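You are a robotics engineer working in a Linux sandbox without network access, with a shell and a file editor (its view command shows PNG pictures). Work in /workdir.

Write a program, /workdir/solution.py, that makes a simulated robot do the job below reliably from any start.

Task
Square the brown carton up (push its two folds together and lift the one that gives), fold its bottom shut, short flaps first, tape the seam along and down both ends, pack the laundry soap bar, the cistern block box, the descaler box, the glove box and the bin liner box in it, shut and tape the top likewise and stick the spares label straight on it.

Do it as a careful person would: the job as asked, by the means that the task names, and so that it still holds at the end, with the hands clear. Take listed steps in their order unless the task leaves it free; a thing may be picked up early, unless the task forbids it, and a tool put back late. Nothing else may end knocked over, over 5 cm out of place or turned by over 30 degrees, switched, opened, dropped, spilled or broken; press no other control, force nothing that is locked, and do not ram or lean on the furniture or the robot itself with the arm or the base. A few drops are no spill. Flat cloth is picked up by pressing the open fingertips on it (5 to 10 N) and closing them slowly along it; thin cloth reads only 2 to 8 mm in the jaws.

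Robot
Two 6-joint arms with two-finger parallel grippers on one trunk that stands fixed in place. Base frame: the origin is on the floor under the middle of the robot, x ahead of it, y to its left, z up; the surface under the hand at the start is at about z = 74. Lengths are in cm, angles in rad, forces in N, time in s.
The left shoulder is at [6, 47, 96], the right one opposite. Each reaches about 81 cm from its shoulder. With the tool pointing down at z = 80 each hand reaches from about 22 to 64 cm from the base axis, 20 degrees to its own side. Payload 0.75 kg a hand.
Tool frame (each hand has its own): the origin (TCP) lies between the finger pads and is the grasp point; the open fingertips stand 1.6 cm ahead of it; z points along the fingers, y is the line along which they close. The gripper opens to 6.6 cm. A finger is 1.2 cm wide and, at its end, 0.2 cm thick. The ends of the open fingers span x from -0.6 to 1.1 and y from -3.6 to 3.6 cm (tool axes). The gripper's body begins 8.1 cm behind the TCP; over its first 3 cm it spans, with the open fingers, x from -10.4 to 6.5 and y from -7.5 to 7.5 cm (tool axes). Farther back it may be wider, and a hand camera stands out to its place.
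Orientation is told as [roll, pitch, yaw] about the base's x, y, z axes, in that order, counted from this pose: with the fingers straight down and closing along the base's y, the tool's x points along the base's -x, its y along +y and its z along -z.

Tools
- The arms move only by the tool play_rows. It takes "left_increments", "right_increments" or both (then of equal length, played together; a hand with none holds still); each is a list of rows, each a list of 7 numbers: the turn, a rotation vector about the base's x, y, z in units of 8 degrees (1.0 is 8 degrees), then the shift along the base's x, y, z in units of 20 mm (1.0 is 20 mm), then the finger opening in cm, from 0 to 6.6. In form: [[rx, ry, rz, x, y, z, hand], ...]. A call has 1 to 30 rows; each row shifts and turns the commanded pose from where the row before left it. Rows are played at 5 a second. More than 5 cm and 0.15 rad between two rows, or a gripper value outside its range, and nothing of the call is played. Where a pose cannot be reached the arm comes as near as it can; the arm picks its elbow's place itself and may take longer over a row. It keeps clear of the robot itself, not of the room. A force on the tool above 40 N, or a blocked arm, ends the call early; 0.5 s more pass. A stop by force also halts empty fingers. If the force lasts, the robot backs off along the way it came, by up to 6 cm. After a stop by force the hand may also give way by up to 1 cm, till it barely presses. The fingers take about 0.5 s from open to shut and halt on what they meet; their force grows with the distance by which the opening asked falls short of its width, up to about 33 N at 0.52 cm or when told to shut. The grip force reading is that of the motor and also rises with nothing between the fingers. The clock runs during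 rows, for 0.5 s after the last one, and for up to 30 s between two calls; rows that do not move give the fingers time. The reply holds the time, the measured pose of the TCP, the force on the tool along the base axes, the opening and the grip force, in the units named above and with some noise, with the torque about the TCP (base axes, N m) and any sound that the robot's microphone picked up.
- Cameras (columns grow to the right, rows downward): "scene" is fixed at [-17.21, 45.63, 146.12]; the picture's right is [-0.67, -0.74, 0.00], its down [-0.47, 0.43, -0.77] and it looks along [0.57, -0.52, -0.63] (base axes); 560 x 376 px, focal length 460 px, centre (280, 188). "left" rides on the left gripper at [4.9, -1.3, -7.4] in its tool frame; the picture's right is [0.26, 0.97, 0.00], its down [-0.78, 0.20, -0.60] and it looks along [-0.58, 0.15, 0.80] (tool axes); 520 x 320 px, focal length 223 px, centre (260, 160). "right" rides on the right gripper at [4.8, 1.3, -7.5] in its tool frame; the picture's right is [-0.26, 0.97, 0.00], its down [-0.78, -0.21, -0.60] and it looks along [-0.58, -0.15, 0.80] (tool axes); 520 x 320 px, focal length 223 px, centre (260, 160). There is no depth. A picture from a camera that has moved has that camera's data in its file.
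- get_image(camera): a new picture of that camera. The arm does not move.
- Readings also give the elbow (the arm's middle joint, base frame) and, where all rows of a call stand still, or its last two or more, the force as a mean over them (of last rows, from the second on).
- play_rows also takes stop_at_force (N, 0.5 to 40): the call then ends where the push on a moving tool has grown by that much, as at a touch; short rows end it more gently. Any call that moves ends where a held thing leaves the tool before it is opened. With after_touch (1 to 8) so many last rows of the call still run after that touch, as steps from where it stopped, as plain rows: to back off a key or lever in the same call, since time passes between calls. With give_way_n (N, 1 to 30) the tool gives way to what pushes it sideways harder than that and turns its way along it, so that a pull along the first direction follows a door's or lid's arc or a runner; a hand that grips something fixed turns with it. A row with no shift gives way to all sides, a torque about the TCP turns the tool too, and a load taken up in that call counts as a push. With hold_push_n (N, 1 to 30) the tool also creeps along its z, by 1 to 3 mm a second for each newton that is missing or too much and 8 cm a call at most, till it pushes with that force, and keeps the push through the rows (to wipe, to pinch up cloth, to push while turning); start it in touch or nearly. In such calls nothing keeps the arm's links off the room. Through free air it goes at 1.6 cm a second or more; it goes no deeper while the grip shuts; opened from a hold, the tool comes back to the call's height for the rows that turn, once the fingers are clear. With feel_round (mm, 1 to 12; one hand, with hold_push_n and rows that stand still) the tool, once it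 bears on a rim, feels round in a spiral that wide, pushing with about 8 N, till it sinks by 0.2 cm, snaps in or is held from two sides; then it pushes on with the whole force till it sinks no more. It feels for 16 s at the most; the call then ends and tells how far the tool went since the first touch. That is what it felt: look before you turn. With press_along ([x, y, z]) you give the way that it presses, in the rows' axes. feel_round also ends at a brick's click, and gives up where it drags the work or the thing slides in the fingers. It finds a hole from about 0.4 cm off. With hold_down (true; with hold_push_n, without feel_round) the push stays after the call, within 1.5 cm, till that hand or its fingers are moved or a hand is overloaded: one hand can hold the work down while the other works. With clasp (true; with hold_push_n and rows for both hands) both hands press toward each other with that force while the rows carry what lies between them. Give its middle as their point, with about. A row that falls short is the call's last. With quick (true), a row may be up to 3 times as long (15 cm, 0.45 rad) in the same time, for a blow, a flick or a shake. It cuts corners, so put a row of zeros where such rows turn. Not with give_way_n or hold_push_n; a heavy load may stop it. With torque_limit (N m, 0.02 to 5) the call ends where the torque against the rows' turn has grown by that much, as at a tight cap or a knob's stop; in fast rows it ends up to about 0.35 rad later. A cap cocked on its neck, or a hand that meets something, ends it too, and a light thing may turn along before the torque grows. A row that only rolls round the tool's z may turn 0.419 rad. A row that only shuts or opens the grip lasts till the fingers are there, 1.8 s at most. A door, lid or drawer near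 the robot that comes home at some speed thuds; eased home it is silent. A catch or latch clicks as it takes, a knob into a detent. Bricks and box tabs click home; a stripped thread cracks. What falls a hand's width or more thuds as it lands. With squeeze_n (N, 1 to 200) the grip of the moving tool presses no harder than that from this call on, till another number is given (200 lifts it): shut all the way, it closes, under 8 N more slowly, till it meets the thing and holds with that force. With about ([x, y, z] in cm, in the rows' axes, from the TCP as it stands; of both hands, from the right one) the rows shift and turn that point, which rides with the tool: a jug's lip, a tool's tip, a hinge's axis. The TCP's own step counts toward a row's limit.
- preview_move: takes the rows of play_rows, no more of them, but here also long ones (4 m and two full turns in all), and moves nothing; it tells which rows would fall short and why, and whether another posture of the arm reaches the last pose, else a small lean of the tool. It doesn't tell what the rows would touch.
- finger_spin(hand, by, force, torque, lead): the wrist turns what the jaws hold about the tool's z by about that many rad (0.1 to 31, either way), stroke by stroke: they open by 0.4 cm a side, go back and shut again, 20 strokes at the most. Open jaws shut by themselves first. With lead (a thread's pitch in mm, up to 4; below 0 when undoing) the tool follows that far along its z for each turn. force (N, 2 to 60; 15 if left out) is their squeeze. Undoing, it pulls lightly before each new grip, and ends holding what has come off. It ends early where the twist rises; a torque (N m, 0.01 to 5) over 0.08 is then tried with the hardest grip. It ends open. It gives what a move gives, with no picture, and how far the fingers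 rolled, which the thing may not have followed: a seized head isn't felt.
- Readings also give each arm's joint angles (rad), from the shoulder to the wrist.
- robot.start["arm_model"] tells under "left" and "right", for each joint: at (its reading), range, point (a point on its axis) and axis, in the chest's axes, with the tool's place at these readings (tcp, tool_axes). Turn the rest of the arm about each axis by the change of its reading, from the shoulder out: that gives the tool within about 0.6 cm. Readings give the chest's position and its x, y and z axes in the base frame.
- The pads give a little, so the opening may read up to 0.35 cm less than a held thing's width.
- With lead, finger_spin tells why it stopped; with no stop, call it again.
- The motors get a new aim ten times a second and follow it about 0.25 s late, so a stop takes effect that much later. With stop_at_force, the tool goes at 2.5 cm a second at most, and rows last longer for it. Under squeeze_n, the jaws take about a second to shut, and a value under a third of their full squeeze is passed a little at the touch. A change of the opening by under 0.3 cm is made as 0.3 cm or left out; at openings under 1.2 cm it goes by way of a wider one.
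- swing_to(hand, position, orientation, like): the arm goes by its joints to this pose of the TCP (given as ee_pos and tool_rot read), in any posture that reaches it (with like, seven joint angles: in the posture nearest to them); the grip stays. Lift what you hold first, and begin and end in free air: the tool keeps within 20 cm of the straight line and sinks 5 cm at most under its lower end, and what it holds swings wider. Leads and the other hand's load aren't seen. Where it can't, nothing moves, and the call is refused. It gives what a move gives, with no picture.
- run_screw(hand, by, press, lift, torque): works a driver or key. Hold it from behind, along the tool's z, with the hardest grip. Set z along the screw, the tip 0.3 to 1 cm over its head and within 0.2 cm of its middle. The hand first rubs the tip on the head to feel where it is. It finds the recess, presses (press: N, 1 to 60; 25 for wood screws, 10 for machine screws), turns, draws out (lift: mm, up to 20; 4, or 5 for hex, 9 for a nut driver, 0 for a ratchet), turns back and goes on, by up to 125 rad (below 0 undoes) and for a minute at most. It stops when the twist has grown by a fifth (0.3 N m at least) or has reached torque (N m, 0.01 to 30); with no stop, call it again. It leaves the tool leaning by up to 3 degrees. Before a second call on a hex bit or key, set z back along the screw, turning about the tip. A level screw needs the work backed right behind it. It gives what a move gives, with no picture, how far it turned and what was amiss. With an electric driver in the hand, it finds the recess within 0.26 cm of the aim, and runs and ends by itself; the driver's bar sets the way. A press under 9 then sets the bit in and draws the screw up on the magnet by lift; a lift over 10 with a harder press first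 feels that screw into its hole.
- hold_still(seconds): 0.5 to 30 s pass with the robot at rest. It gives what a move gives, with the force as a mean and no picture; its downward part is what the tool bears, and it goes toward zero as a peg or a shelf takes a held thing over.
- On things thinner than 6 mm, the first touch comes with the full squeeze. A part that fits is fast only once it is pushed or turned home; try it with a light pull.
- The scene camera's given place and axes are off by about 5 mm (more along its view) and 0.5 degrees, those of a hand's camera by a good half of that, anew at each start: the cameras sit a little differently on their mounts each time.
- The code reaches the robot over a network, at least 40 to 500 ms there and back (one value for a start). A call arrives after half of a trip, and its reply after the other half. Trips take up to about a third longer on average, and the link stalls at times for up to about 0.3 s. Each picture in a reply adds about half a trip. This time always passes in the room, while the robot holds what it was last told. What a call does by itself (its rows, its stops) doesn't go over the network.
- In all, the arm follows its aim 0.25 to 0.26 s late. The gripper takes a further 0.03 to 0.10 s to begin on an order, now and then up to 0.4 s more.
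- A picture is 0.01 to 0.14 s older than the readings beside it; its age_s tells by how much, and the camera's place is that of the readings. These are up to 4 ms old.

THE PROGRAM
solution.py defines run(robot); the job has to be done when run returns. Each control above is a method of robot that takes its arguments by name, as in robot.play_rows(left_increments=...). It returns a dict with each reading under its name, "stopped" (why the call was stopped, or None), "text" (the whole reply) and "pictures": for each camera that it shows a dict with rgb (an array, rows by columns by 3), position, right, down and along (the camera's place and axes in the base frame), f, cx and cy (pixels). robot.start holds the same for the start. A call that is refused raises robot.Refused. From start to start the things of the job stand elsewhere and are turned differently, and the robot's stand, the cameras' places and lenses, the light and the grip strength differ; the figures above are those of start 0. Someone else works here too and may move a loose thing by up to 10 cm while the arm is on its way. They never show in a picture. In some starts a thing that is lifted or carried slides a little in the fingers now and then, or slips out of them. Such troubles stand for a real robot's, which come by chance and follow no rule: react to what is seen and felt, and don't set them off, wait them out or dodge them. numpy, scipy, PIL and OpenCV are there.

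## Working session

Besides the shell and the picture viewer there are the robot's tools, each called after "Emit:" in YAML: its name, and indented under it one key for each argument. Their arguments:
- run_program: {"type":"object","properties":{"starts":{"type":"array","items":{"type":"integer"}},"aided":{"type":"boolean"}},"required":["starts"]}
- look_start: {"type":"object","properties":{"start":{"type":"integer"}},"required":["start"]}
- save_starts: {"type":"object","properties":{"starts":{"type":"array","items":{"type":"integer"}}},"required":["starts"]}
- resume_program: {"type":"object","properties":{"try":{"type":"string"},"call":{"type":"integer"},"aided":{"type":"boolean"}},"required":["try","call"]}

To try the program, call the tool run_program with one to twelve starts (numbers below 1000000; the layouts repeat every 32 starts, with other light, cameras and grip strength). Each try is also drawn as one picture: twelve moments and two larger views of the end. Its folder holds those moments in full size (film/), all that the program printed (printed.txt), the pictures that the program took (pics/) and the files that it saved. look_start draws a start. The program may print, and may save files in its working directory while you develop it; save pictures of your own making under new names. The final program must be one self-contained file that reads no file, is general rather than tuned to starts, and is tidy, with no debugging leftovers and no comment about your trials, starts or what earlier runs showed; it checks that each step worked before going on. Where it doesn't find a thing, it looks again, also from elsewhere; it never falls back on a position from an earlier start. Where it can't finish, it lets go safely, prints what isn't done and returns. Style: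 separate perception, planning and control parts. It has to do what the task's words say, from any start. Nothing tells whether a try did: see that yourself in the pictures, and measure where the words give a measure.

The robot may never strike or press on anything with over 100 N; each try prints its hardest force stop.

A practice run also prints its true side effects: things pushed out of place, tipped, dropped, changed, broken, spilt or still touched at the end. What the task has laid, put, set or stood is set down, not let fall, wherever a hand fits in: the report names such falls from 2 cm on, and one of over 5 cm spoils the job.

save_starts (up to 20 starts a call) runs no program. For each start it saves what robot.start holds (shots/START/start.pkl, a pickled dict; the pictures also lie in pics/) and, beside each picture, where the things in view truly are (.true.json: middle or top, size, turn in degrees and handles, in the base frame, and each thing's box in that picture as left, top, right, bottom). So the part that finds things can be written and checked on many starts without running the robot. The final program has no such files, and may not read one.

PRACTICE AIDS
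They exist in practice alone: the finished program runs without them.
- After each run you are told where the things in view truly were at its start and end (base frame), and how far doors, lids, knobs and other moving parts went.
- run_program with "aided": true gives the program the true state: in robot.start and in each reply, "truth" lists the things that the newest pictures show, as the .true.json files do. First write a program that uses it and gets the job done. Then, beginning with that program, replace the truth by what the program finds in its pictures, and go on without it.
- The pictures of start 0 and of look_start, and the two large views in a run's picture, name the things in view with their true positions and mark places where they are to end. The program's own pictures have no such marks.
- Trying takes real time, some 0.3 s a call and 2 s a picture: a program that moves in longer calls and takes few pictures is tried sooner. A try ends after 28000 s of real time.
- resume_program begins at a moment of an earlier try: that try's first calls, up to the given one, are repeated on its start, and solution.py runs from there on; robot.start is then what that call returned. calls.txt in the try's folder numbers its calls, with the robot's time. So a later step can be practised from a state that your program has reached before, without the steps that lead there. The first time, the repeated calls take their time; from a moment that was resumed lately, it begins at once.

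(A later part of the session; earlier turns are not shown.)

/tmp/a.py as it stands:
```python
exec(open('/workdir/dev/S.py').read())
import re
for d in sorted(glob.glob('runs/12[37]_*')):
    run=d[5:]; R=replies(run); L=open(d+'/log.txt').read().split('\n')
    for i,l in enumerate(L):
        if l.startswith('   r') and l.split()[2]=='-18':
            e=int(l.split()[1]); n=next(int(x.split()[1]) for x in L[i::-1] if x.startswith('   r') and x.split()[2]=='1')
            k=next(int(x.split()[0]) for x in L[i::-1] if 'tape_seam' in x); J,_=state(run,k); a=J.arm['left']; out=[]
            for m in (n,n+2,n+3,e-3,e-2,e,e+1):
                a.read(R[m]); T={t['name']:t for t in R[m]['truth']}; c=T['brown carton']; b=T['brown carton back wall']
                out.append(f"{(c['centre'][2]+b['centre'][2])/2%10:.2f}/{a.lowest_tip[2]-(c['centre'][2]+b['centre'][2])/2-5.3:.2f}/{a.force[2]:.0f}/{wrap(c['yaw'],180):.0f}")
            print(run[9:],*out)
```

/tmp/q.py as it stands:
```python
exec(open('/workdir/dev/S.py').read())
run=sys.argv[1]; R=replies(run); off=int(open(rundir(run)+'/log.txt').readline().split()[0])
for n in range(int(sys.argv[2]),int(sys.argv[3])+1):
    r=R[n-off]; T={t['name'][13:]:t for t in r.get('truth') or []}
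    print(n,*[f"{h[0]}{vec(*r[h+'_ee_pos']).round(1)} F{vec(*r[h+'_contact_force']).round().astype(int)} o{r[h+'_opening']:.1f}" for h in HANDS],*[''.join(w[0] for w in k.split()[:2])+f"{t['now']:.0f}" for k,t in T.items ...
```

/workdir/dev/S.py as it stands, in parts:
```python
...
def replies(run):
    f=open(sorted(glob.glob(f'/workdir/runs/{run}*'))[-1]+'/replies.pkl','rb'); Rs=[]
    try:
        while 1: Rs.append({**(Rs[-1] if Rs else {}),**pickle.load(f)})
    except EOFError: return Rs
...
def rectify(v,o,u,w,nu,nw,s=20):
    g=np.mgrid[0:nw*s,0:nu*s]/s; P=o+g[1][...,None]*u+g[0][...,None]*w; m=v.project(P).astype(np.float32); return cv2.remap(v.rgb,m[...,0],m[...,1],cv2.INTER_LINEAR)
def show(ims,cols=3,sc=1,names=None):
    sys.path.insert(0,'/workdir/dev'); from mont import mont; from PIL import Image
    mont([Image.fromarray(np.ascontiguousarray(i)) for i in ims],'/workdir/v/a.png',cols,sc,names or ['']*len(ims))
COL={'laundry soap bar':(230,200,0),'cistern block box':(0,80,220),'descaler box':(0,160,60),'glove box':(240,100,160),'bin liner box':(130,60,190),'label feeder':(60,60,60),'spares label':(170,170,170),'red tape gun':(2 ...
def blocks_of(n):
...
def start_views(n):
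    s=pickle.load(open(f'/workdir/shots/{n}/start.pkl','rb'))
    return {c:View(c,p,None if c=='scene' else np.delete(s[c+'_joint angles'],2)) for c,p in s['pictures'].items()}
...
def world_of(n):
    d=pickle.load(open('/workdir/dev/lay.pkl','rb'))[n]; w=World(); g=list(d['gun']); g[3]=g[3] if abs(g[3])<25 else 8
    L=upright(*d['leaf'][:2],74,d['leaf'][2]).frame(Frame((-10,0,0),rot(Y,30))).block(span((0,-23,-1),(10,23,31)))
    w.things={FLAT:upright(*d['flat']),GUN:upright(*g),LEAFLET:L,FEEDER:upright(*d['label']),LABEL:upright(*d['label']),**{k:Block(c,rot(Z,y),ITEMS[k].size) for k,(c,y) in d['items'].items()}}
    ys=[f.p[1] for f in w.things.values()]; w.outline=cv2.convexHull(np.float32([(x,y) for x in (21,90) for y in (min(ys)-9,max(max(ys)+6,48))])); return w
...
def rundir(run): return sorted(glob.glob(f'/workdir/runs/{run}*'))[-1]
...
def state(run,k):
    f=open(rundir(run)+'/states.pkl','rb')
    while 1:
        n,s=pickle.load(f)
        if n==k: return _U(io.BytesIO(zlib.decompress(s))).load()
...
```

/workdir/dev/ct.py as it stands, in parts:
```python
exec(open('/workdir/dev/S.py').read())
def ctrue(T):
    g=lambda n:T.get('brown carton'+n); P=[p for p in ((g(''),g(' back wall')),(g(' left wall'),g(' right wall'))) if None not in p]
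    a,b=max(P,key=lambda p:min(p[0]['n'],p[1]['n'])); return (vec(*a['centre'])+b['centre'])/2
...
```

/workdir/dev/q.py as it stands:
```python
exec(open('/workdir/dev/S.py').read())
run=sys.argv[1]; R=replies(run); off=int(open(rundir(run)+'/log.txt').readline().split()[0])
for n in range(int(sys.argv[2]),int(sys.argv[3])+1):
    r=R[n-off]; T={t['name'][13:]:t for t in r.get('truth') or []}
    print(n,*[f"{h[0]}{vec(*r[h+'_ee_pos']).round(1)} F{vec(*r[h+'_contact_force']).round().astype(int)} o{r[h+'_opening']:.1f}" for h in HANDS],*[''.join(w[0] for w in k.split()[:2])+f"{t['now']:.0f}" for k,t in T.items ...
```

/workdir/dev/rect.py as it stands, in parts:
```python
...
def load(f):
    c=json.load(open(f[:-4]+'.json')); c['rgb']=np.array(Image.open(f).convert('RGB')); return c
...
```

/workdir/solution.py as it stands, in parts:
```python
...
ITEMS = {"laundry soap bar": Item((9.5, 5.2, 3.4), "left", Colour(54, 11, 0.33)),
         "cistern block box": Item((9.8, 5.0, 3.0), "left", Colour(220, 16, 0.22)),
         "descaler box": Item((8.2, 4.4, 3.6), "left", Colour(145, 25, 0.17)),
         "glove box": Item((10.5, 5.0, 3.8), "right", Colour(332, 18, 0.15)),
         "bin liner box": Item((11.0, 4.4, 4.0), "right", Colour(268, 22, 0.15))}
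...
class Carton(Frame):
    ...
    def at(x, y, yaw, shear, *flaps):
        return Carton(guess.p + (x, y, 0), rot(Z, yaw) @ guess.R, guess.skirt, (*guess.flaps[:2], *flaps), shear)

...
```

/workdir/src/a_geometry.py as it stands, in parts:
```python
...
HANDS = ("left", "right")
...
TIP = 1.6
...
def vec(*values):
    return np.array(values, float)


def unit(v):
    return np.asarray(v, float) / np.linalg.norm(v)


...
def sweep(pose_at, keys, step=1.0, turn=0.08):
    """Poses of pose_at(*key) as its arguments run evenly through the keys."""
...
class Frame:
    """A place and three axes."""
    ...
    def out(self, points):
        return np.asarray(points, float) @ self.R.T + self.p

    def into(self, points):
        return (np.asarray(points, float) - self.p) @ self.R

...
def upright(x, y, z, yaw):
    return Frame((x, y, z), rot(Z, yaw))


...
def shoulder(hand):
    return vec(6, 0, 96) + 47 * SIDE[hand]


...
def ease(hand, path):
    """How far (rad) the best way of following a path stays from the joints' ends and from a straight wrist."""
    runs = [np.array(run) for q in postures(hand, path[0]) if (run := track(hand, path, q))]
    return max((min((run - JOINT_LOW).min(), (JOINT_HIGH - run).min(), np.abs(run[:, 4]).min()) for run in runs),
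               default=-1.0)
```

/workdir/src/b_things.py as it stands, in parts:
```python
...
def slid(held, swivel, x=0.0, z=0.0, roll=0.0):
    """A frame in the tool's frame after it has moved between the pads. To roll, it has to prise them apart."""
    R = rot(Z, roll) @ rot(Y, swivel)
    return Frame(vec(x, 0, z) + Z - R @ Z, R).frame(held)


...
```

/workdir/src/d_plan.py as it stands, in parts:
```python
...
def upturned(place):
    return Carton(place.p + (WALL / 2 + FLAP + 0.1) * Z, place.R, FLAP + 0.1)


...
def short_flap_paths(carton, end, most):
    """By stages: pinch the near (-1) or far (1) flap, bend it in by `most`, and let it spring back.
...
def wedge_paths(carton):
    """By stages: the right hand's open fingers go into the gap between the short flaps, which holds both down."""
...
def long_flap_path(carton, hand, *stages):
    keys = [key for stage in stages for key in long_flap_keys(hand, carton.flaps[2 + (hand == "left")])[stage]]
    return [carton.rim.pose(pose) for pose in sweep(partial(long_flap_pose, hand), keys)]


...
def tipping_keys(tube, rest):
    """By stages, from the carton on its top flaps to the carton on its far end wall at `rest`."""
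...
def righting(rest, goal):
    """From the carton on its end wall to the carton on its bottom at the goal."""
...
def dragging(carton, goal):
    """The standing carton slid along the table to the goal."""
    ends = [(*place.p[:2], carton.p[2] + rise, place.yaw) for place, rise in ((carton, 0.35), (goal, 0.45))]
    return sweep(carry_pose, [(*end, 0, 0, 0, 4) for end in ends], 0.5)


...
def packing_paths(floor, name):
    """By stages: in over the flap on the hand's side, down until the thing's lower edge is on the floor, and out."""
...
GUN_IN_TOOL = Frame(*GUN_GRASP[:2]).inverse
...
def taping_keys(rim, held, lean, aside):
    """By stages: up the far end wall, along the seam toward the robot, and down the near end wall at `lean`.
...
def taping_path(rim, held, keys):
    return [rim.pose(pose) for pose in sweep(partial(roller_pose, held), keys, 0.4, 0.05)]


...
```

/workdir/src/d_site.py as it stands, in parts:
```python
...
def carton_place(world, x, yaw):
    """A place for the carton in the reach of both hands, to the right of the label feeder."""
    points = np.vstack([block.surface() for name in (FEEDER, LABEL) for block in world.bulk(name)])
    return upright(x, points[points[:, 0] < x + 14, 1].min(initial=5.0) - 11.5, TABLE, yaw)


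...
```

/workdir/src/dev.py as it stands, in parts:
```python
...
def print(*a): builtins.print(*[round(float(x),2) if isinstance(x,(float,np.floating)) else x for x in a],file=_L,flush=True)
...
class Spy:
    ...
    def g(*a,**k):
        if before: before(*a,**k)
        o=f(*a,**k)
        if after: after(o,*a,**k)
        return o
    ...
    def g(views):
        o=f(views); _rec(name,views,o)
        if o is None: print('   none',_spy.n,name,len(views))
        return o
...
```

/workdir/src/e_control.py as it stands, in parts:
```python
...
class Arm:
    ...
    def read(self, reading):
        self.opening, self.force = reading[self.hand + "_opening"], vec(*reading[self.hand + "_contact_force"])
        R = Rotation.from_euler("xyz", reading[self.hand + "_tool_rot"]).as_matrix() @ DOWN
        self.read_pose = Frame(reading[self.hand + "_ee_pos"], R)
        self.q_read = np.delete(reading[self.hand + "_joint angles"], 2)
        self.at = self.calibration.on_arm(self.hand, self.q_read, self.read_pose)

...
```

```bash
cd /workdir; export OMP_NUM_THREADS=1; sed -i "s/b=T\['brown carton back wall'\]/b=T.get('brown carton back wall',c)/; s/runs\/12\[37\]_\*/runs\/127_*/" /tmp/a.py; python3 /tmp/a.py
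```

```text
32 7.90/0.24/9/-4 7.90/0.15/11/-4 7.90/0.15/11/-4 7.90/0.16/10/-4 7.90/0.15/11/-3 7.90/0.15/11/-3 7.90/7.42/-6/-3
36 7.90/0.23/9/-1 7.90/0.11/11/-1 7.90/0.11/10/-1 7.90/0.11/10/-1 7.90/0.12/10/-1 7.90/0.12/10/-1 7.90/7.58/-5/-1
36 9.50/0.24/10/-4 9.50/0.13/10/-4 9.50/0.13/12/-4 9.50/0.13/12/-4 9.50/0.13/12/-4 9.50/0.13/12/-4 9.50/6.98/-4/-5
37 7.90/0.06/9/1 7.90/0.02/10/1 7.90/0.02/10/1 7.90/0.02/10/1 7.90/-0.01/9/1 7.90/-0.00/11/1 7.90/7.38/-5/1
37 9.50/0.07/5/-1 9.50/0.01/9/-1 9.50/0.01/9/-1 9.50/0.01/10/-1 9.50/0.01/9/-1 9.50/0.01/10/-1 9.50/7.26/-4/-1
40 7.90/0.27/7/-2 7.90/0.17/9/-2 7.90/0.17/10/-2 7.90/0.17/10/-2 7.90/0.17/12/-2 7.90/0.17/11/-2 7.90/7.20/-4/-2
40 9.50/0.22/10/-1 9.50/0.14/17/-1 9.50/0.14/16/-1 9.50/0.14/16/-1 9.50/0.14/12/-1 9.50/0.14/13/-1 9.50/7.01/-4/-2
41 7.90/0.17/10/2 7.90/0.12/13/2 7.90/0.12/12/2 7.90/0.12/12/2 7.90/0.11/13/3 7.90/0.11/13/2 7.90/6.95/-3/2
43 7.90/0.26/9/2 7.90/0.17/11/2 7.90/0.17/11/2 7.90/0.17/11/2 7.90/0.17/12/2 7.90/0.17/11/2 7.90/7.36/-5/2
43 9.50/0.27/6/-2 9.50/0.16/12/-2 9.50/0.16/12/-2 9.50/0.17/12/-2 9.50/0.17/11/-2 9.50/0.18/12/-2 9.50/7.28/-4/-3
45 7.90/0.05/8/5 7.90/-0.04/10/5 8.10/-0.30/11/5 8.10/-0.32/13/5 8.25/-0.52/12/15 8.25/-0.52/11/15 4.55/-0.00/-6/15
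46 7.90/-0.00/7/-7 7.90/-0.07/11/-7 8.05/-0.24/11/-7 8.00/-0.18/11/-7 8.20/-0.38/11/6 8.20/-0.38/11/6 7.90/7.10/-5/5
```

```bash
cd /workdir; export OMP_NUM_THREADS=1; grep "^   [rh]" runs/127_start46/log.txt; cat > /tmp/b.py <<'E'
exec(open('/workdir/dev/S.py').read())
for run,ns in (('127_start45',(235,236,237,239,240,243,244)),('127_start46',range(230,242))):
  R=replies(run); print(run)
  for n in ns:
    r=R[n]; T={t['name'][13:]:t for t in r['truth'] if 'brown' in t['name']}
    print(n,vec(*r['left_ee_pos']).round(1),vec(*r['left_contact_force']).round(),vec(*r['right_contact_force']).round(),*[f"{k[:1]}{T[k]['centre']}{T[k].get('tilt')}" for k in ('','back wall','left wall','right wall') if k in T],*[''.join(w[0] for w in k.split()[:2])+f"{t['now']:.1f}" for k,t in sorted(T.items()) if 'now' in t and 'top' in k])
E
python3 /tmp/b.py
```

```text
   r 224 14.8 0  [14.9  0.3 -3.5] [14.4 -0.  -3.6]
   r 225 13.5 3  [13.5 -0.2 -0.6] [13.4 -0.5 -0.9]
   r 227 1 5  [0.2 0.1 1.6] [-0.5 -0.4  1.5]
   r 230 -10.4 5  [-10.8  -0.2   1.5] [-11.    0.7   1.1]
   r 233 -14.3 0  [-14.3  -0.3  -1.1] [-14.1  -1.   -1.5]
   r 234 -13.5 2  [-13.2  -0.3  -3.9] [-15.2  -0.8  -4.8]
   r 236 -18 -1 snap [-17.9  -0.4   8.4] [-19.8   0.4   7.7]
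   h 248 (array([1.4, 0. , 0.2]), 0)
127_start45
235 [26.9  0.4 94.2] [ 2. -3. 10.] [6. 3. 5.] [34.9, 3.4, 87.9]90 b[35.8, -13.9, 87.9]None r[23.2, -6.2, 87.9]None ft3.3 rt0.0
236 [26.3  0.1 94.2] [-2. -2. 11.] [5. 4. 4.] [34.5, 3.2, 88.1]90 b[35.3, -14.2, 88.1]None r[22.8, -6.5, 87.7]None ft1.8 rt0.0
237 [26.3  0.1 94.2] [-1. -3. 12.] [ 4.  7. -3.] [34.5, 3.2, 88.1]90 b[35.4, -14.1, 88.1]None r[22.8, -6.5, 87.7]None ft1.8 rt0.0
239 [26.3  0.2 94.1] [ 0. -2. 13.] [-1.  0.  0.] [34.5, 3.2, 88.1]90 b[35.4, -14.1, 88.1]None r[22.8, -6.4, 87.7]None ft1.8 rt0.0
240 [26.6  0.3 94.1] [-1. -0. 12.] [ 1. -1.  0.] [34.0, 4.5, 88.1]89 b[38.0, -12.4, 88.4]None r[24.3, -7.1, 87.6]None ft3.3 rt0.0
243 [ 27.2   3.4 100.8] [ 1. -2. -6.] [ 0.  1. -8.] [34.4, 8.1, 95.2]94 b[38.6, -8.7, 93.9]None r[24.7, -3.6, 94.0]None ft1.0 rt0.0
244 [ 34.7   6.3 103.9] [ 2. -2. -5.] [ -1.   2. -10.] [38.9, 13.9, 94.5]91 b[48.7, -0.5, 94.3]None l[53.7, 13.8, 94.1]None r[33.9, -0.5, 94.7]None ft1.0 rt0.0
127_start46
230 [27.9  0.8 93.2] [-1. -2. 11.] [5. 4. 6.] [36.3, 2.6, 88.1]90 b[33.6, -14.5, 88.0]None r[22.8, -4.4, 87.7]None bt1.4 ft1.5 rt-0.0
231 [28.1  1.  93.2] [ 0. -4. 11.] [ 4.  8. -1.] [36.4, 2.7, 88.1]90 b[33.7, -14.4, 88.0]None r[23.0, -4.3, 87.7]None bt0.8 ft2.1 rt-0.0
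232 [28.1  1.  93.2] [ 0. -3. 12.] [1. 1. 2.] [36.4, 2.7, 88.1]90 b[33.7, -14.4, 88.0]None r[23.0, -4.3, 87.7]None bt0.7 ft2.2 rt-0.0
233 [28.2  1.  93.2] [ 1. -2. 11.] [0. 1. 1.] [36.5, 2.8, 88.0]90 b[33.8, -14.4, 88.0]None r[23.1, -4.2, 87.8]None bt0.4 ft2.4 rt-0.0
234 [28.4  1.1 93.2] [-0.  0. 11.] [ 0.  0. -1.] [36.1, 4.5, 88.2]90 b[37.4, -12.8, 88.2]None r[24.6, -5.4, 87.7]None bt0.2 ft2.6 rt-0.0
235 [28.4  1.1 93.2] [-0.  0. 11.] [ -0.  -1. -11.] [36.1, 4.5, 88.2]90 b[37.4, -12.8, 88.2]None r[24.6, -5.4, 87.7]None bt0.1 ft2.6 rt-0.0
236 [28.4  1.1 93.2] [-0. -0. 11.] [ -0.   1. -11.] [36.1, 4.5, 88.2]90 b[37.4, -12.8, 88.2]None r[24.6, -5.4, 87.7]None bt0.1 ft2.6 rt-0.0
237 [ 28.7   4.1 100.4] [-1. -1. -5.] [ -1.  -0. -10.] [36.5, 4.5, 87.9]90 b[37.4, -12.9, 87.9]None r[24.8, -5.2, 87.9]None bt0.2 ft1.2 rt-0.0
238 [ 45.5  12.9 108. ] [ 7. -5. -1.] [  0.   1. -10.] [36.5, 4.5, 87.9]90 b[37.4, -12.9, 87.9]None r[24.8, -5.2, 87.9]None ft1.2 rt-0.0
239 [ 51.7  28.1 110. ] [ 5. -3. -1.] [ -0.   0. -10.] [36.5, 4.5, 87.9]90 b[37.4, -12.9, 87.9]None r[24.8, -5.2, 87.9]None ft1.2 rt-0.0
240 [ 29.6  46.6 104.3] [ 6. -2.  2.] [-1.  1. -9.] [36.5, 4.5, 87.9]90 b[37.4, -12.9, 87.9]None r[24.8, -5.2, 87.9]None rt-0.0
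241 [ 29.6  46.6 104.3] [ 6. -1.  2.] [ 4.  8. -3.] [36.5, 4.5, 87.9]90 b[37.4, -12.9, 87.9]None r[24.8, -5.2, 87.9]None
```

```bash
cd /workdir; export OMP_NUM_THREADS=1; cat > /tmp/b.py <<'E'
exec(open('/workdir/dev/S.py').read())
run='127_start45'; R=replies(run); J,_=state(run,194); a=J.arm['left']
print(J.world.outline[:,0].T)
for n in (233,235,236,240,242,243,244,245,246):
    r=R[n]; a.read(r); T={t['name'][13:]:vec(*t['centre']) for t in r['truth'] if 'brown' in t['name'] and 'centre' in t}
    c=(T['']+T['back wall'])/2; y=unit(T['']-T['back wall']); x=unit(c-T['right wall']); z=unit(np.cross(x,y)); F=Frame(c,np.c_[x,np.cross(z,x),z])
    print(n,F.into(a.at.out([(0,s*a.opening/2,TIP) for s in (1,-1)])).round(1).tolist(),(F.R.T@a.at.R[:,2]).round(2),(F.R.T@a.at.R[:,0]).round(2),r['left_grip_force'],a.opening)
E
python3 /tmp/b.py
```

```text
[[ 83.5  82.   31.   29.5  22.   21.5  21.5  24.5  26.   35.5  65.5  82.   83.5]
 [ 62.   63.5  62.   60.5  42.   39.5 -39.5 -71.5 -73.  -74.  -74.5 -68.5 -67. ]]
233 [[-7.2, -5.5, 11.1], [-7.4, -2.7, 5.4]] [ 0.09 -0.89 -0.44] [ 1.   0.1 -0. ] 0.1 6.46
235 [[-7.6, 4.9, 5.3], [-7.6, 4.9, 5.3]] [ 0.02 -0.86 -0.5 ] [1.   0.03 0.  ] 23.1 0.0
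236 [[-7.6, 5.0, 5.3], [-7.6, 5.0, 5.3]] [-0.01 -0.86 -0.51] [ 1.    0.01 -0.03] 23.3 0.0
240 [[-7.6, 5.1, 5.3], [-7.6, 5.1, 5.3]] [-0.17 -0.84 -0.51] [ 0.99 -0.16 -0.06] 23.6 0.0
242 [[-7.6, 5.1, 5.3], [-7.6, 5.1, 5.3]] [-0.17 -0.84 -0.51] [ 0.98 -0.16 -0.06] 23.2 0.0
243 [[-7.7, 5.1, 5.3], [-7.7, 5.1, 5.3]] [-0.17 -0.88 -0.43] [ 0.98 -0.17 -0.05] 23.6 0.0
244 [[-7.9, 2.3, 11.4], [-7.6, 5.1, 5.4]] [-0.17 -0.89 -0.42] [ 0.98 -0.17 -0.04] 0.0 6.6
245 [[-7.6, 2.3, 11.4], [-7.6, 5.1, 5.5]] [-0.18 -0.89 -0.43] [ 0.98 -0.16 -0.08] 0.0 6.6
246 [[-3.9, -7.1, 14.0], [-3.1, -0.6, 14.0]] [ 0.2  -0.02 -0.98] [ 0.97 -0.11  0.2 ] 0.1 6.6
```

```bash
cd /workdir; export OMP_NUM_THREADS=1; ls shots | wc -l; cat > /tmp/b.py <<'E'
exec(open('/workdir/dev/S.py').read())
ims=[];N=[]
for n in sorted(map(int,os.listdir('shots'))):
    v=start_views(n)['scene']; im=rectify(v,vec(36,50,74),-Y,-X,110,20,4).copy()
    for x in (20,25,30): im[(36-x)*4,::3]=(255,0,0)
    ims.append(im); N.append(str(n))
show(ims,3,1,N)
E
python3 /tmp/b.py
```

```text
32
```

View /workdir/v/a.png

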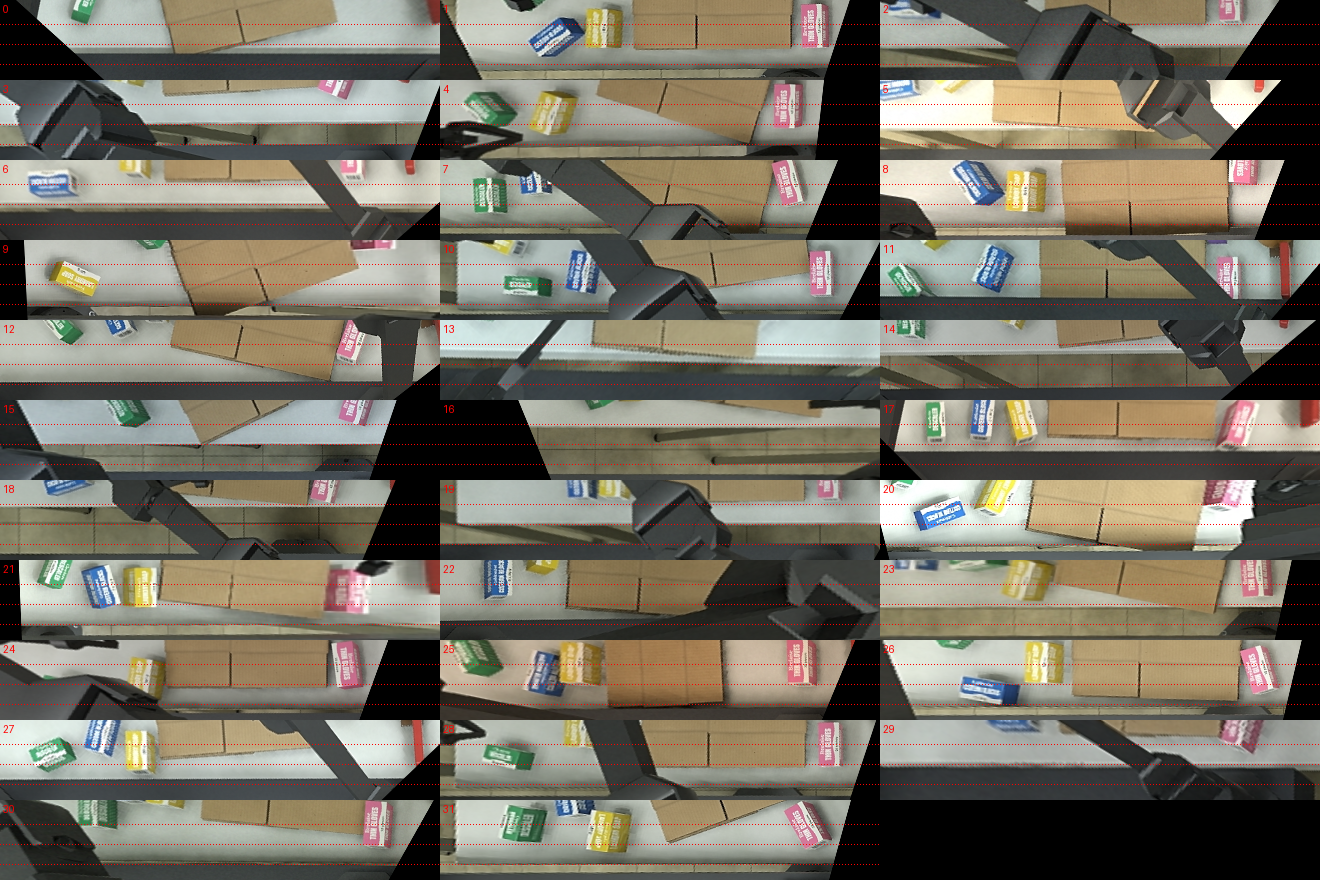

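```bash
cd /workdir; export OMP_NUM_THREADS=1; cat > /tmp/b.py <<'E'
exec(open('/workdir/dev/S.py').read())
def far(h,P): return max(np.linalg.norm(p.p-20*p.R[:,2]-shoulder(h)) for p in P)
def e(h,P): return f'{ease(h,P):.2f}/{far(h,P):.1f}'
for y in (-6.5,-9):
  for x in (35,36.5,38,39.5):
    pl=upright(x,y,74,1); c=upturned(pl); o=[]
    for end in (-1,1): o.append(e('right',sum(short_flap_paths(c,end,140).values(),[])))
    o.append('w'+e('right',sum(wedge_paths(c).values(),[])))
    o.append('L'+e('left',long_flap_path(c,'left',"draw", "crease", "hold", "both", "aside")))
    o.append('R'+e('right',long_flap_path(c,'right',"draw", "crease", "hold")))
    for sw in (0,-12,12):
        h=slid(GUN_IN_TOOL,sw); o.append('T'+e('right',taping_path(c.rim,h,sum(taping_keys(c.rim,h,78,{}).values(),[]))[::2]))
    K=sum(tipping_keys(c.rim,upright(41,y,74,1)).values(),[])
    o+=['c'+e(h,sweep(partial(clasp_pose,h),K)) for h in HANDS]
    o.append('d'+e('right',dragging(c,pl)))
    print(y,x,*o)
for y in (-6.5,-9):
  for x in (33.3,35,36.5,38,40):
    pl=upright(x,y,74,-3)
    print(y,x,*[e(ITEMS[n].hand,sum(packing_paths(pl,n).values(),[])) for n in ITEMS],e('right',righting(upright(41,y,74,1),pl)))
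print([round(carton_place(world_of(n),35,0).p[1],1) for n in range(32)])
E
python3 /tmp/b.py | sed 's/np.float64//g'
```

```text
-6.5 35 0.23/55.5 0.60/57.3 w0.25/57.6 L0.44/45.0 R0.55/45.9 T0.25/54.6 T0.25/57.1 T0.26/53.0 c0.42/43.2 c0.23/39.0 d0.61/51.8
-6.5 36.5 0.19/56.6 0.57/58.2 w0.21/58.4 L0.46/45.8 R0.54/47.0 T0.29/55.8 T0.29/58.3 T0.29/54.2 c0.43/43.2 c0.24/39.0 d0.59/52.8
-6.5 38 0.14/57.7 0.52/59.1 w0.16/59.3 L0.49/46.5 R0.53/48.2 T0.33/57.1 T-1.00/59.5 T0.33/55.5 c0.44/43.2 c0.24/39.0 d0.56/53.8
-6.5 39.5 0.09/58.8 -1.00/60.0 w-1.00/60.2 L0.51/47.3 R0.52/49.4 T0.36/58.4 T-1.00/60.7 T0.36/56.8 c0.45/43.2 c0.24/39.0 d0.53/54.8
-9 35 0.24/53.9 0.57/55.7 w0.31/56.0 L0.41/47.2 R0.50/44.8 T0.25/53.7 T0.25/56.1 T0.25/52.0 c0.42/44.6 c0.21/38.4 d0.64/50.4
-9 36.5 0.21/55.0 0.56/56.6 w0.28/56.9 L0.44/47.9 R0.49/46.0 T0.29/54.9 T0.29/57.3 T0.29/53.3 c0.42/44.6 c0.21/38.4 d0.62/51.4
-9 38 0.16/56.1 0.54/57.5 w0.24/57.8 L0.47/48.6 R0.48/47.2 T0.30/56.2 T0.30/58.6 T0.30/54.6 c0.42/44.6 c0.21/38.4 d0.60/52.4
-9 39.5 0.12/57.3 0.53/58.4 w0.20/58.7 L0.49/49.3 R0.47/48.4 T0.29/57.5 T-1.00/59.8 T0.29/55.9 c0.42/44.6 c0.21/38.4 d0.57/53.4
-6.5 33.3 0.22/55.4 0.25/55.7 0.13/56.9 0.47/45.6 0.53/47.4 0.20/49.5
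-6.5 35 0.19/56.1 0.22/56.4 0.10/57.5 0.50/46.5 0.51/48.3 0.20/50.7
-6.5 36.5 0.16/56.7 0.19/57.1 0.07/58.2 0.53/47.3 0.49/49.1 0.20/51.7
-6.5 38 0.13/57.4 0.16/57.8 0.03/58.8 0.53/48.1 0.46/49.9 0.20/52.8
-6.5 40 0.08/58.4 0.10/58.8 -1.00/59.7 0.50/49.3 0.43/51.1 0.20/54.2
-9 33.3 0.12/57.6 0.15/57.7 -1.00/59.2 0.44/43.9 0.59/45.3 0.14/48.0
-9 35 0.08/58.3 0.11/58.4 -1.00/59.8 0.47/44.8 0.57/46.2 0.14/49.2
-9 36.5 0.05/58.9 0.08/59.1 -1.00/60.4 0.50/45.6 0.54/47.0 0.14/50.2
-9 38 -1.00/59.6 -1.00/59.8 -1.00/61.0 0.53/46.5 0.52/47.9 0.14/51.3
-9 40 -1.00/60.5 -1.00/60.7 -1.00/61.9 0.55/47.7 0.49/49.1 0.14/52.8
[(-6.5), (-6.5), (-6.5), (-6.5), (-6.5), (-6.5), (-6.5), (-6.5), (-6.5), (-6.5), (-6.5), (-6.5), (-6.5), (-6.5), (-6.5), (-6.5), (-6.5), (-6.5), (-6.5), (-6.5), (-6.5), (-6.5), (-6.5), (-6.5), (-6.5), (-6.5), (-6.5), (-6.5), (-6.5), (-6.5), (-6.5), (-8.1)]
```

```bash
cd /workdir; grep -h "^   h" runs/12[2-7]*/log.txt /dev/null -H | sed 's/runs.//; s/.log.txt//; s/array//' | cut -c1-80; tail -22 runs/127_start32/log.txt | cut -c1-200; sed -n '/^741 tape/,/^810/p' runs/127_start36/log.txt | cut -c1-160; python3 dev/q.py 127_start36 762 770 | cut -c1-110
```

```text
123_start38:   h 214 (([-0.2,  0. , -0.1]), 1)
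123_start38:   h 217 (([-0.3,  0. , -0.2]), -3)
123_start38:   h 241 (([0. , 0. , 0.1]), -2)
123_start38:   h 556 (([-0. ,  0. ,  0.1]), -4)
123_start38:   h 559 (([-0. ,  0. ,  0.2]), -4)
123_start38:   h 583 (([0.4, 0. , 0.3]), -7)
123_start38:   h 635 (([-0.3,  0. , -0.2]), -2)
123_start39:   h 227 (([-0.1,  0. ,  0.4]), -8)
123_start39:   h 230 (([-0.1,  0. ,  0.5]), -7)
123_start39:   h 255 (([-0. ,  0. ,  0.3]), -4)
123_start39:   h 593 (([-0.1,  0. ,  0.3]), 2)
123_start39:   h 596 (([-0.1,  0. ,  0.2]), 2)
123_start39:   h 601 (([0.3, 0. , 0.5]), 1)
123_start39:   h 625 (([0.5, 0. , 0.6]), -3)
123_start39:   h 665 (([-0.1,  0. , -0.4]), -3)
123_start51:   h 249 (([-0.2,  0. ,  0.1]), 4)
123_start51:   h 252 (([-0.3,  0. ,  0.1]), 4)
123_start51:   h 277 (([-0.1,  0. ,  0.3]), 1)
123_start51:   h 595 (([-0.2,  0. , -0.2]), -1)
123_start51:   h 598 (([-0.1,  0. , -0. ]), 3)
123_start51:   h 603 (([0.1, 0. , 0.2]), -3)
123_start51:   h 627 (([0.5, 0. , 0.4]), -5)
123_start51:   h 672 (([-0.5,  0. ,  0.2]), -2)
123_start58:   h 247 (([-0.1,  0. ,  0. ]), -4)
123_start58:   h 250 (([0.6, 0. , 0.1]), -6)
123_start58:   h 275 (([1., 0., 0.]), -1)
123_start58:   h 604 (([-0.2,  0. , -0.1]), -1)
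123_start58:   h 607 (([-0.2,  0. , -0. ]), -2)
123_start58:   h 698 (([-0.4,  0. , -0.6]), -1)
127_start32:   h 244 (([1.2, 0. , 0.8]), -11)
127_start32:   h 568 (([0.2, 0. , 0.6]), -12)
127_start32:   h 571 (([0.1, 0. , 0.6]), -13)
127_start32:   h 589 (([ 0.3,  0. , -0.2]), -24)
127_start35:   h 271 (([1. , 0. , 0.5]), -15)
127_start35:   h 276 (([1.8, 0. , 0.8]), -3)
127_start35:   h 281 (([2.2, 0. , 0.8]), 0)
127_start35:   h 286 (([2.4, 0. , 0.6]), -2)
127_start35:   h 291 (([2.8, 0. , 0.8]), 1)
127_start36:   h 401 (([0.6, 0. , 0.7]), -10)
127_start36:   h 426 (([1., 0., 1.]), -17)
127_start36:   h 760 (([0.2, 0. , 0.6]), -11)
127_start36:   h 763 (([0.2, 0. , 0.6]), -12)
127_start36:   h 778 (([0.6, 0. , 0.9]), -15)
127_start36:   h 844 (([0.2, 0. , 0.5]), -11)
127_start36:   h 847 (([0.1, 0. , 0.4]), -12)
127_start36:   h 871 (([0.7, 0. , 0.8]), -19)
127_start46:   h 248 (([1.4, 0. , 0.2]), 0)
499 STEP 15
499 fold_short_flap top 1 130
   c 515 5 (40.6 -6.6 -2) sh2 [65 65  1  4] e[ 0.1  0.2 -0. ] y-2.0 bb90 fb90 lb90 rb90 lt76 rt75 lw88
515 STEP 16
515 shut_and_tape top 62
515 shut_long_flaps
   c 533 3 (40.6 -6.3 -4) sh1 [90 90  3 90] e[ 0.1  0.3 -0. ] y-3.0 bb90 fb90 lb90 rb90 ft89 lt90 rt90 lw88
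   c 549 3 (40.6 -6.3 -3) sh1 [90 90 90 90] e[ 0.1  0.2 -0. ] y-3.0 bb90 fb90 lb90 rb90 bt90 ft89 lt90 rt90 lw88
549 tape_seam 62
549 take_gun
549 settle_gun
   h 568 (array([0.2, 0. , 0.6]), -12)
   h 571 (array([0.1, 0. , 0.6]), -13)
   r 572 14.8 0  [14.7  0.  -4.6] [14.6  0.2 -4.7]
   r 573 13.5 2  [13.6 -0.   0.7] [13.7  1.2  0.1]
   r 575 1 4  [0.5 3.9 1.7] [-1.   1.3  1.6]
   r 578 -10.4 5  [-11.3   3.8   1.9] [-11.    1.4   1.4]
   r 581 -14.3 0  [-14.5   4.4   0.4] [-14.1   0.6  -0. ]
   r 582 -13.5 0  [-13.6   3.7  -3.7] [-15.2  -0.2  -6.4]
   r 587 16 -1 snap [15.9  3.7  4.3] [15.   0.9  3.4]
   h 589 (array([ 0.3,  0. , -0.2]), -24)
EXC Failure('the right arm cannot follow its path') [('run', 2426), ('attempt', 2273), ('g', 2362), ('shut_and_tape', 2071), ('attempt', 2273), ('g', 2362), ('tape_seam', 2207), ('g', 2362), ('roll', 
741 tape_seam 62
741 take_gun
741 settle_gun
   h 760 (array([0.2, 0. , 0.6]), -11)
   h 763 (array([0.2, 0. , 0.6]), -12)
   r 764 14.8 0  [14.5 -0.  -4.8] [14.3 -0.1 -5.1]
   r 765 13.5 1  [13.9 -0.2  1.2] [14.   0.9  0.5]
  ! 766 ['stopped in row 7 (right hand): the force on the tool passed its limit at 40 N (the readings are from after the stop); the commanded pose is now the me
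Trying again: a move ended early (stopped in row 7 (right hand): the force on the tool passed its limit at 40 N (the readings are from after the stop); the comm
767 lay_gun
  ! 768 ['stopped in row 4 (right hand): the force on the tool passed its limit at 40 N (the readings are from after the stop); the commanded pose is now the me
Trying again: the right arm is held up on its way.
771 lay_gun
   h 778 (array([0.6, 0. , 0.9]), -15)
   c 798 5 (40.7 -5.9 -2) sh2 [90 90 82 90] e[-0.1  0.4 -0. ] y-3.0 bb90 fb90 lb90 rb90 bt53 ft53 lt89 rt89 lw88
798 shut_and_tape top 62
798 shut_long_flaps
   c 810 3 (40.7 -5.5 -4) sh1 [90 90 53 90] e[ 0.   0.4 -0. ] y-4.0 bb90 fb90 lb90 rb90 bt53 ft90 lt90 rt90 lw88
   c 825 3 (40.6 -5.5 -4) sh1 [90 90 90 90] e[-0.   0.4 -0. ] y-4.0 bb90 fb90 lb90 rb90 bt90 ft89 lt90 rt90 lw88
825 tape_seam 62
825 take_gun
825 settle_gun
   h 844 (array([0.2, 0. , 0.5]), -11)
   h 847 (array([0.1, 0. , 0.4]), -12)
   r 848 14.8 0  [14.7 -0.3 -4.8] [14.5 -0.5 -5. ]
   r 849 13.5 2  [13.4 -0.2  0.1] [13.4  0.7 -0.6]
   r 851 1 4  [0.5 3.6 1.5] [-1.   0.9  1.5]
   r 854 -10.4 5  [-11.    3.5   1.7] [-10.5   1.    1.4]
   r 857 -14.3 0  [-14.4   4.    0.4] [-13.9   0.5   0.1]
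   r 858 -13.5 1  [-13.5   3.6  -3.7] [-15.3  -0.6  -6.3]
   r 860 -18 -1 snap [-18.    3.6   8.7] [-19.6  -0.5   6.2]
864 STEP 17
864 lay_gun
   h 871 (array([0.7, 0. , 0.8]), -19)
   c 885 5 (40.5 -5.4 -4) sh2 [90 90 90 90] e[-0.1  0.4 -0. ] y-5.0 bb90 fb90 lb90 rb90 bt90 ft90 lt90 rt90 lw88
891 STEP 18
891 stick_label
   g 903 label e(0.0 0.2 -1) -> e(-0.1 0.0 -3)
922 STEP 19
   c 934 5 (40.6 -5.5 -5) sh2 [90 90 90 90] e[-0.1  0.4 -0. ] y-5.0 bb90 fb90 lb90 rb90 bt90 ft90 lt90 rt90 lw88
   L (40.2 -2.8 -6) e(-0.2 0.1 -1)
941 STEP 20
941 settle_gun
DONE
762 l[32.5 -8.2 89.2] F[1 0 9] o6.5 r[ 56.9  -6.1 107.4] F[-14  -6  -6] o2.2 lt90 bt90 ft89 lw88 rt90 [46.4, 2
763 l[32.5 -8.2 89.2] F[1 0 9] o6.5 r[ 56.9  -6.1 107.4] F[-14  -6  -6] o2.2 lt90 bt90 ft89 lw88 rt90 [46.4, 2
764 l[32.5 -8.2 89.2] F[0 1 9] o6.5 r[57.7 -6.1 97.5] F[17  7 -6] o2.2 lt90 bt90 ft89 lw88 rt90 [46.4, 20.6, 7
765 l[32.5 -8.3 89.2] F[ 1 -2  9] o6.5 r[ 57.8  -6.5 103.4] F[-2 -1 -7] o2.2 lt90 bt90 ft89 lw88 rt90 [46.4, 2
766 l[32.5 -8.3 89.2] F[-2  2  3] o6.5 r[ 58.   -6.1 103.1] F[-12  -6  -6] o2.2 lt90 bt90 ft89 lw88 rt90 [46.4
767 l[32.5 -8.3 89.3] F[-2  2  2] o6.5 r[ 58.1  -6.  103.5] F[ 8  4 -8] o2.2 lt90 bt90 ft89 lw88 rt90 [46.4, 2
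768 l[32.5 -8.3 89.3] F[-2  1  3] o6.5 r[ 58.1  -7.3 102.3] F[-12  -5  -6] o2.2 lt90 bt90 ft89 lw88 rt90 [46.4
769 l[32.6 -8.5 89.5] F[-3  5  5] o6.5 r[ 57.8  -7.  102.4] F[-10  -5  -5] o2.2 lt90 bt88 ft88 lw88 rt90 [46.4
770 l[32.7 -6.  96.5] F[ 6 -8 -3] o6.6 r[ 57.9  -7.  102.4] F[-10  -5  -5] o2.2 lt89 ft53 bt53 lw88 rt89 [46.4
```

```bash
cd /workdir; export OMP_NUM_THREADS=1; cat > dev/gt.py <<'E'
exec(open('/workdir/dev/S.py').read())
run=sys.argv[1]; R=replies(run); f=open(rundir(run)+'/states.pkl','rb'); off=int(open(rundir(run)+'/log.txt').readline().split()[0])
while 1:
    n,s=pickle.load(f)
    if n>0: break
J,_=state(run,n); a=J.arm['right']
print('nominal',GUN_IN_TOOL.out((-7.25,0,0)),GUN_IN_TOOL.out((2.05,1.8,0)))
for n in range(int(sys.argv[2]),int(sys.argv[3])+1):
    r=R[n-off]; a.read(r); g={t['name']:t for t in r['truth']}.get('red tape gun')
    if g: h,c=a.at.into(g['handles'][0]),a.at.into(g['centre']); print(n,a.at.p.round(1),a.force.round(),'h',h.round(1),'c',c.round(1),'sw',round(-np.degrees(np.arctan2((c-h)[2],(c-h)[0]))+15),g['tilt'],a.opening,r['right_grip_force'])
E
python3 dev/gt.py 127_start36 836 872
```

```text
nominal [-5.23  0.   -1.92] [ 3.75 -1.8   0.49]
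836 [ 46.2 -55.9  76.9] [-4.  1.  4.] h [-5.7  0.1 -1.5] c [ 3.5 -1.5  0.9] sw 0 0 2.19 25.1
837 [ 34.6 -59.3  90.5] [-7.  2. -2.] h [-5.   0.1 -1.4] c [ 4.  -1.7  1. ] sw 0 52 2.19 25.3
838 [ 34.6 -59.2  98.5] [ 2. -0. -9.] h [-4.4  0.1 -2.4] c [ 4.1 -1.6  1.7] sw -11 64 2.19 25.1
839 [ 30.5 -61.6 113.4] [ 7.  2. -6.] h [-4.2  0.2 -2.6] c [ 4.2 -1.7  1.5] sw -11 116 2.19 24.7
840 [ 51.1 -43.8 103.4] [ 3.  1. -6.] h [-4.2 -0.3 -2.3] c [ 4.3 -2.   1.7] sw -10 85 2.19 25.1
841 [ 50.5 -33.1 106.5] [ 5.  1. -3.] h [-4.2 -0.3 -2.5] c [ 4.2 -2.   1.5] sw -10 95 2.19 24.8
842 [ 43.7 -24.5 113.5] [ 6.  0. -6.] h [-4.1 -0.3 -2.7] c [ 4.3 -2.1  1.3] sw -11 116 2.19 24.9
843 [ 43.7 -24.5 113.5] [ 6.  0. -6.] h [-4.1 -0.3 -2.7] c [ 4.3 -2.1  1.3] sw -11 116 2.19 24.9
844 [ 43.7 -24.5 113.5] [ 6.  0. -6.] h [-4.1 -0.3 -2.7] c [ 4.3 -2.   1.3] sw -10 116 2.19 24.9
845 [ 56.8  -5.9 108.5] [-14.  -6.  -7.] h [-3.9 -0.4 -2.7] c [ 4.5 -2.1  1.3] sw -10 90 2.19 25.2
846 [ 56.8  -5.9 108.5] [-14.  -6.  -7.] h [-3.9 -0.4 -2.7] c [ 4.5 -2.1  1.3] sw -10 90 2.19 25.2
847 [ 56.8  -5.9 108.5] [-14.  -6.  -7.] h [-3.9 -0.4 -2.7] c [ 4.5 -2.1  1.3] sw -10 90 2.19 25.2
848 [57.9 -6.1 98.5] [12.  5. -5.] h [-4.  -0.3 -2.7] c [ 4.5 -1.9  1.3] sw -11 88 2.19 24.9
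849 [ 57.5  -6.3 103.2] [ 8.  2. -7.] h [-3.4 -0.3 -2.9] c [ 4.7 -2.   1.7] sw -14 93 2.19 25.2
850 [ 53.9  -5.9 104.8] [11.  5.  5.] h [-3.6 -0.4 -2.9] c [ 4.7 -2.   1.7] sw -14 93 2.19 25.5
851 [ 47.2  -5.4 103.6] [10.  3.  2.] h [-4.4 -0.7 -2.1] c [ 4.7 -1.7  0.7] sw -3 92 2.28 25.2
852 [ 47.2  -5.4 103.6] [9. 4. 2.] h [-4.4 -0.8 -2.1] c [ 4.6 -1.7  0.8] sw -3 92 2.28 24.7
853 [ 38.5  -4.8 105. ] [6. 3. 4.] h [-4.4 -0.6 -2. ] c [ 4.7 -1.6  0.8] sw -3 93 2.28 24.8
854 [ 29.8  -4.4 104.9] [6. 5. 3.] h [-4.6 -0.3 -1.7] c [ 4.4 -2.   0.6] sw 0 90 2.19 24.3
855 [ 22.8  -4.4 103.8] [ 7.  7. -8.] h [-4.6 -0.2 -1.7] c [ 4.4 -1.9  0.7] sw 0 90 2.19 25.0
856 [ 16.5  -3.7 100.3] [0. 0. 1.] h [-4.6 -0.1 -1.6] c [ 4.4 -1.8  0.7] sw 1 91 2.19 24.9
857 [12.1 -3.  96.4] [-0.  1.  1.] h [-4.7 -0.1 -1.6] c [ 4.4 -1.8  0.7] sw 0 91 2.19 24.6
858 [13.1 -3.1 92.7] [-1. -1. -0.] h [-4.6 -1.  -1.4] c [ 4.7 -1.   0.6] sw 3 91 2.43 24.8
859 [ 9.6 -2.9 97.4] [  0.   0. -12.] h [-4.6 -1.1 -1.4] c [ 4.8 -1.1  0.5] sw 4 91 2.43 25.1
860 [  8.7  -2.7 105.2] [  0.   2. -11.] h [-4.5 -1.1 -1.4] c [ 4.8 -1.1  0.7] sw 3 91 2.43 25.2
861 [  8.7  -2.7 105.2] [ -0.   2. -11.] h [-4.5 -1.1 -1.4] c [ 4.8 -1.1  0.7] sw 3 91 2.43 25.7
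862 [  8.7  -2.7 105.2] [ -0.   2. -12.] h [-4.5 -1.1 -1.4] c [ 4.8 -1.1  0.7] sw 3 91 2.43 24.9
863 [  8.7  -2.7 105.2] [ -0.   2. -12.] h [-4.5 -1.1 -1.4] c [ 4.8 -1.1  0.7] sw 3 91 2.43 24.9
864 [  8.7  -2.7 105.2] [ -0.   3. -11.] h [-4.5 -1.1 -1.4] c [ 4.8 -1.1  0.7] sw 3 91 2.43 25.0
865 [ 43.5 -24.7 114. ] [-4.  0. -5.] h [-4.6 -0.4 -1. ] c [ 4.7 -1.9  0.1] sw 8 98 2.19 24.8
866 [ 50.9 -33.4 106.6] [-5. -2. -2.] h [-4.5 -0.4 -0.9] c [ 4.7 -2.   0.4] sw 7 78 2.19 24.6
867 [ 51.5 -44.  103.6] [ 5. -0. -5.] h [-4.6 -0.3 -0.9] c [ 4.6 -2.   0.6] sw 6 69 2.19 24.7
868 [ 30.5 -61.8 113.5] [ 5.  2. -5.] h [-4.6  0.1 -1. ] c [ 4.6 -1.7  0.5] sw 5 100 2.19 24.7
869 [ 34.5 -59.4  98.7] [-7.  2. -5.] h [-3.4  0.2 -2.8] c [ 4.4 -1.6  2.4] sw -18 71 2.19 25.2
870 [ 34.5 -59.4  98.7] [-7.  2. -5.] h [-3.4  0.2 -2.8] c [ 4.4 -1.6  2.4] sw -18 71 2.19 25.2
871 [ 34.5 -59.4  98.7] [-7.  2. -5.] h [-3.4  0.2 -2.8] c [ 4.4 -1.6  2.4] sw -18 71 2.19 25.2
872 [ 33.8 -59.4  94. ] [ 8. -3. -5.] h [-2.1  0.1 -3.6] c [ 3.9 -1.7  3.5] sw -35 69 2.19 24.2
```

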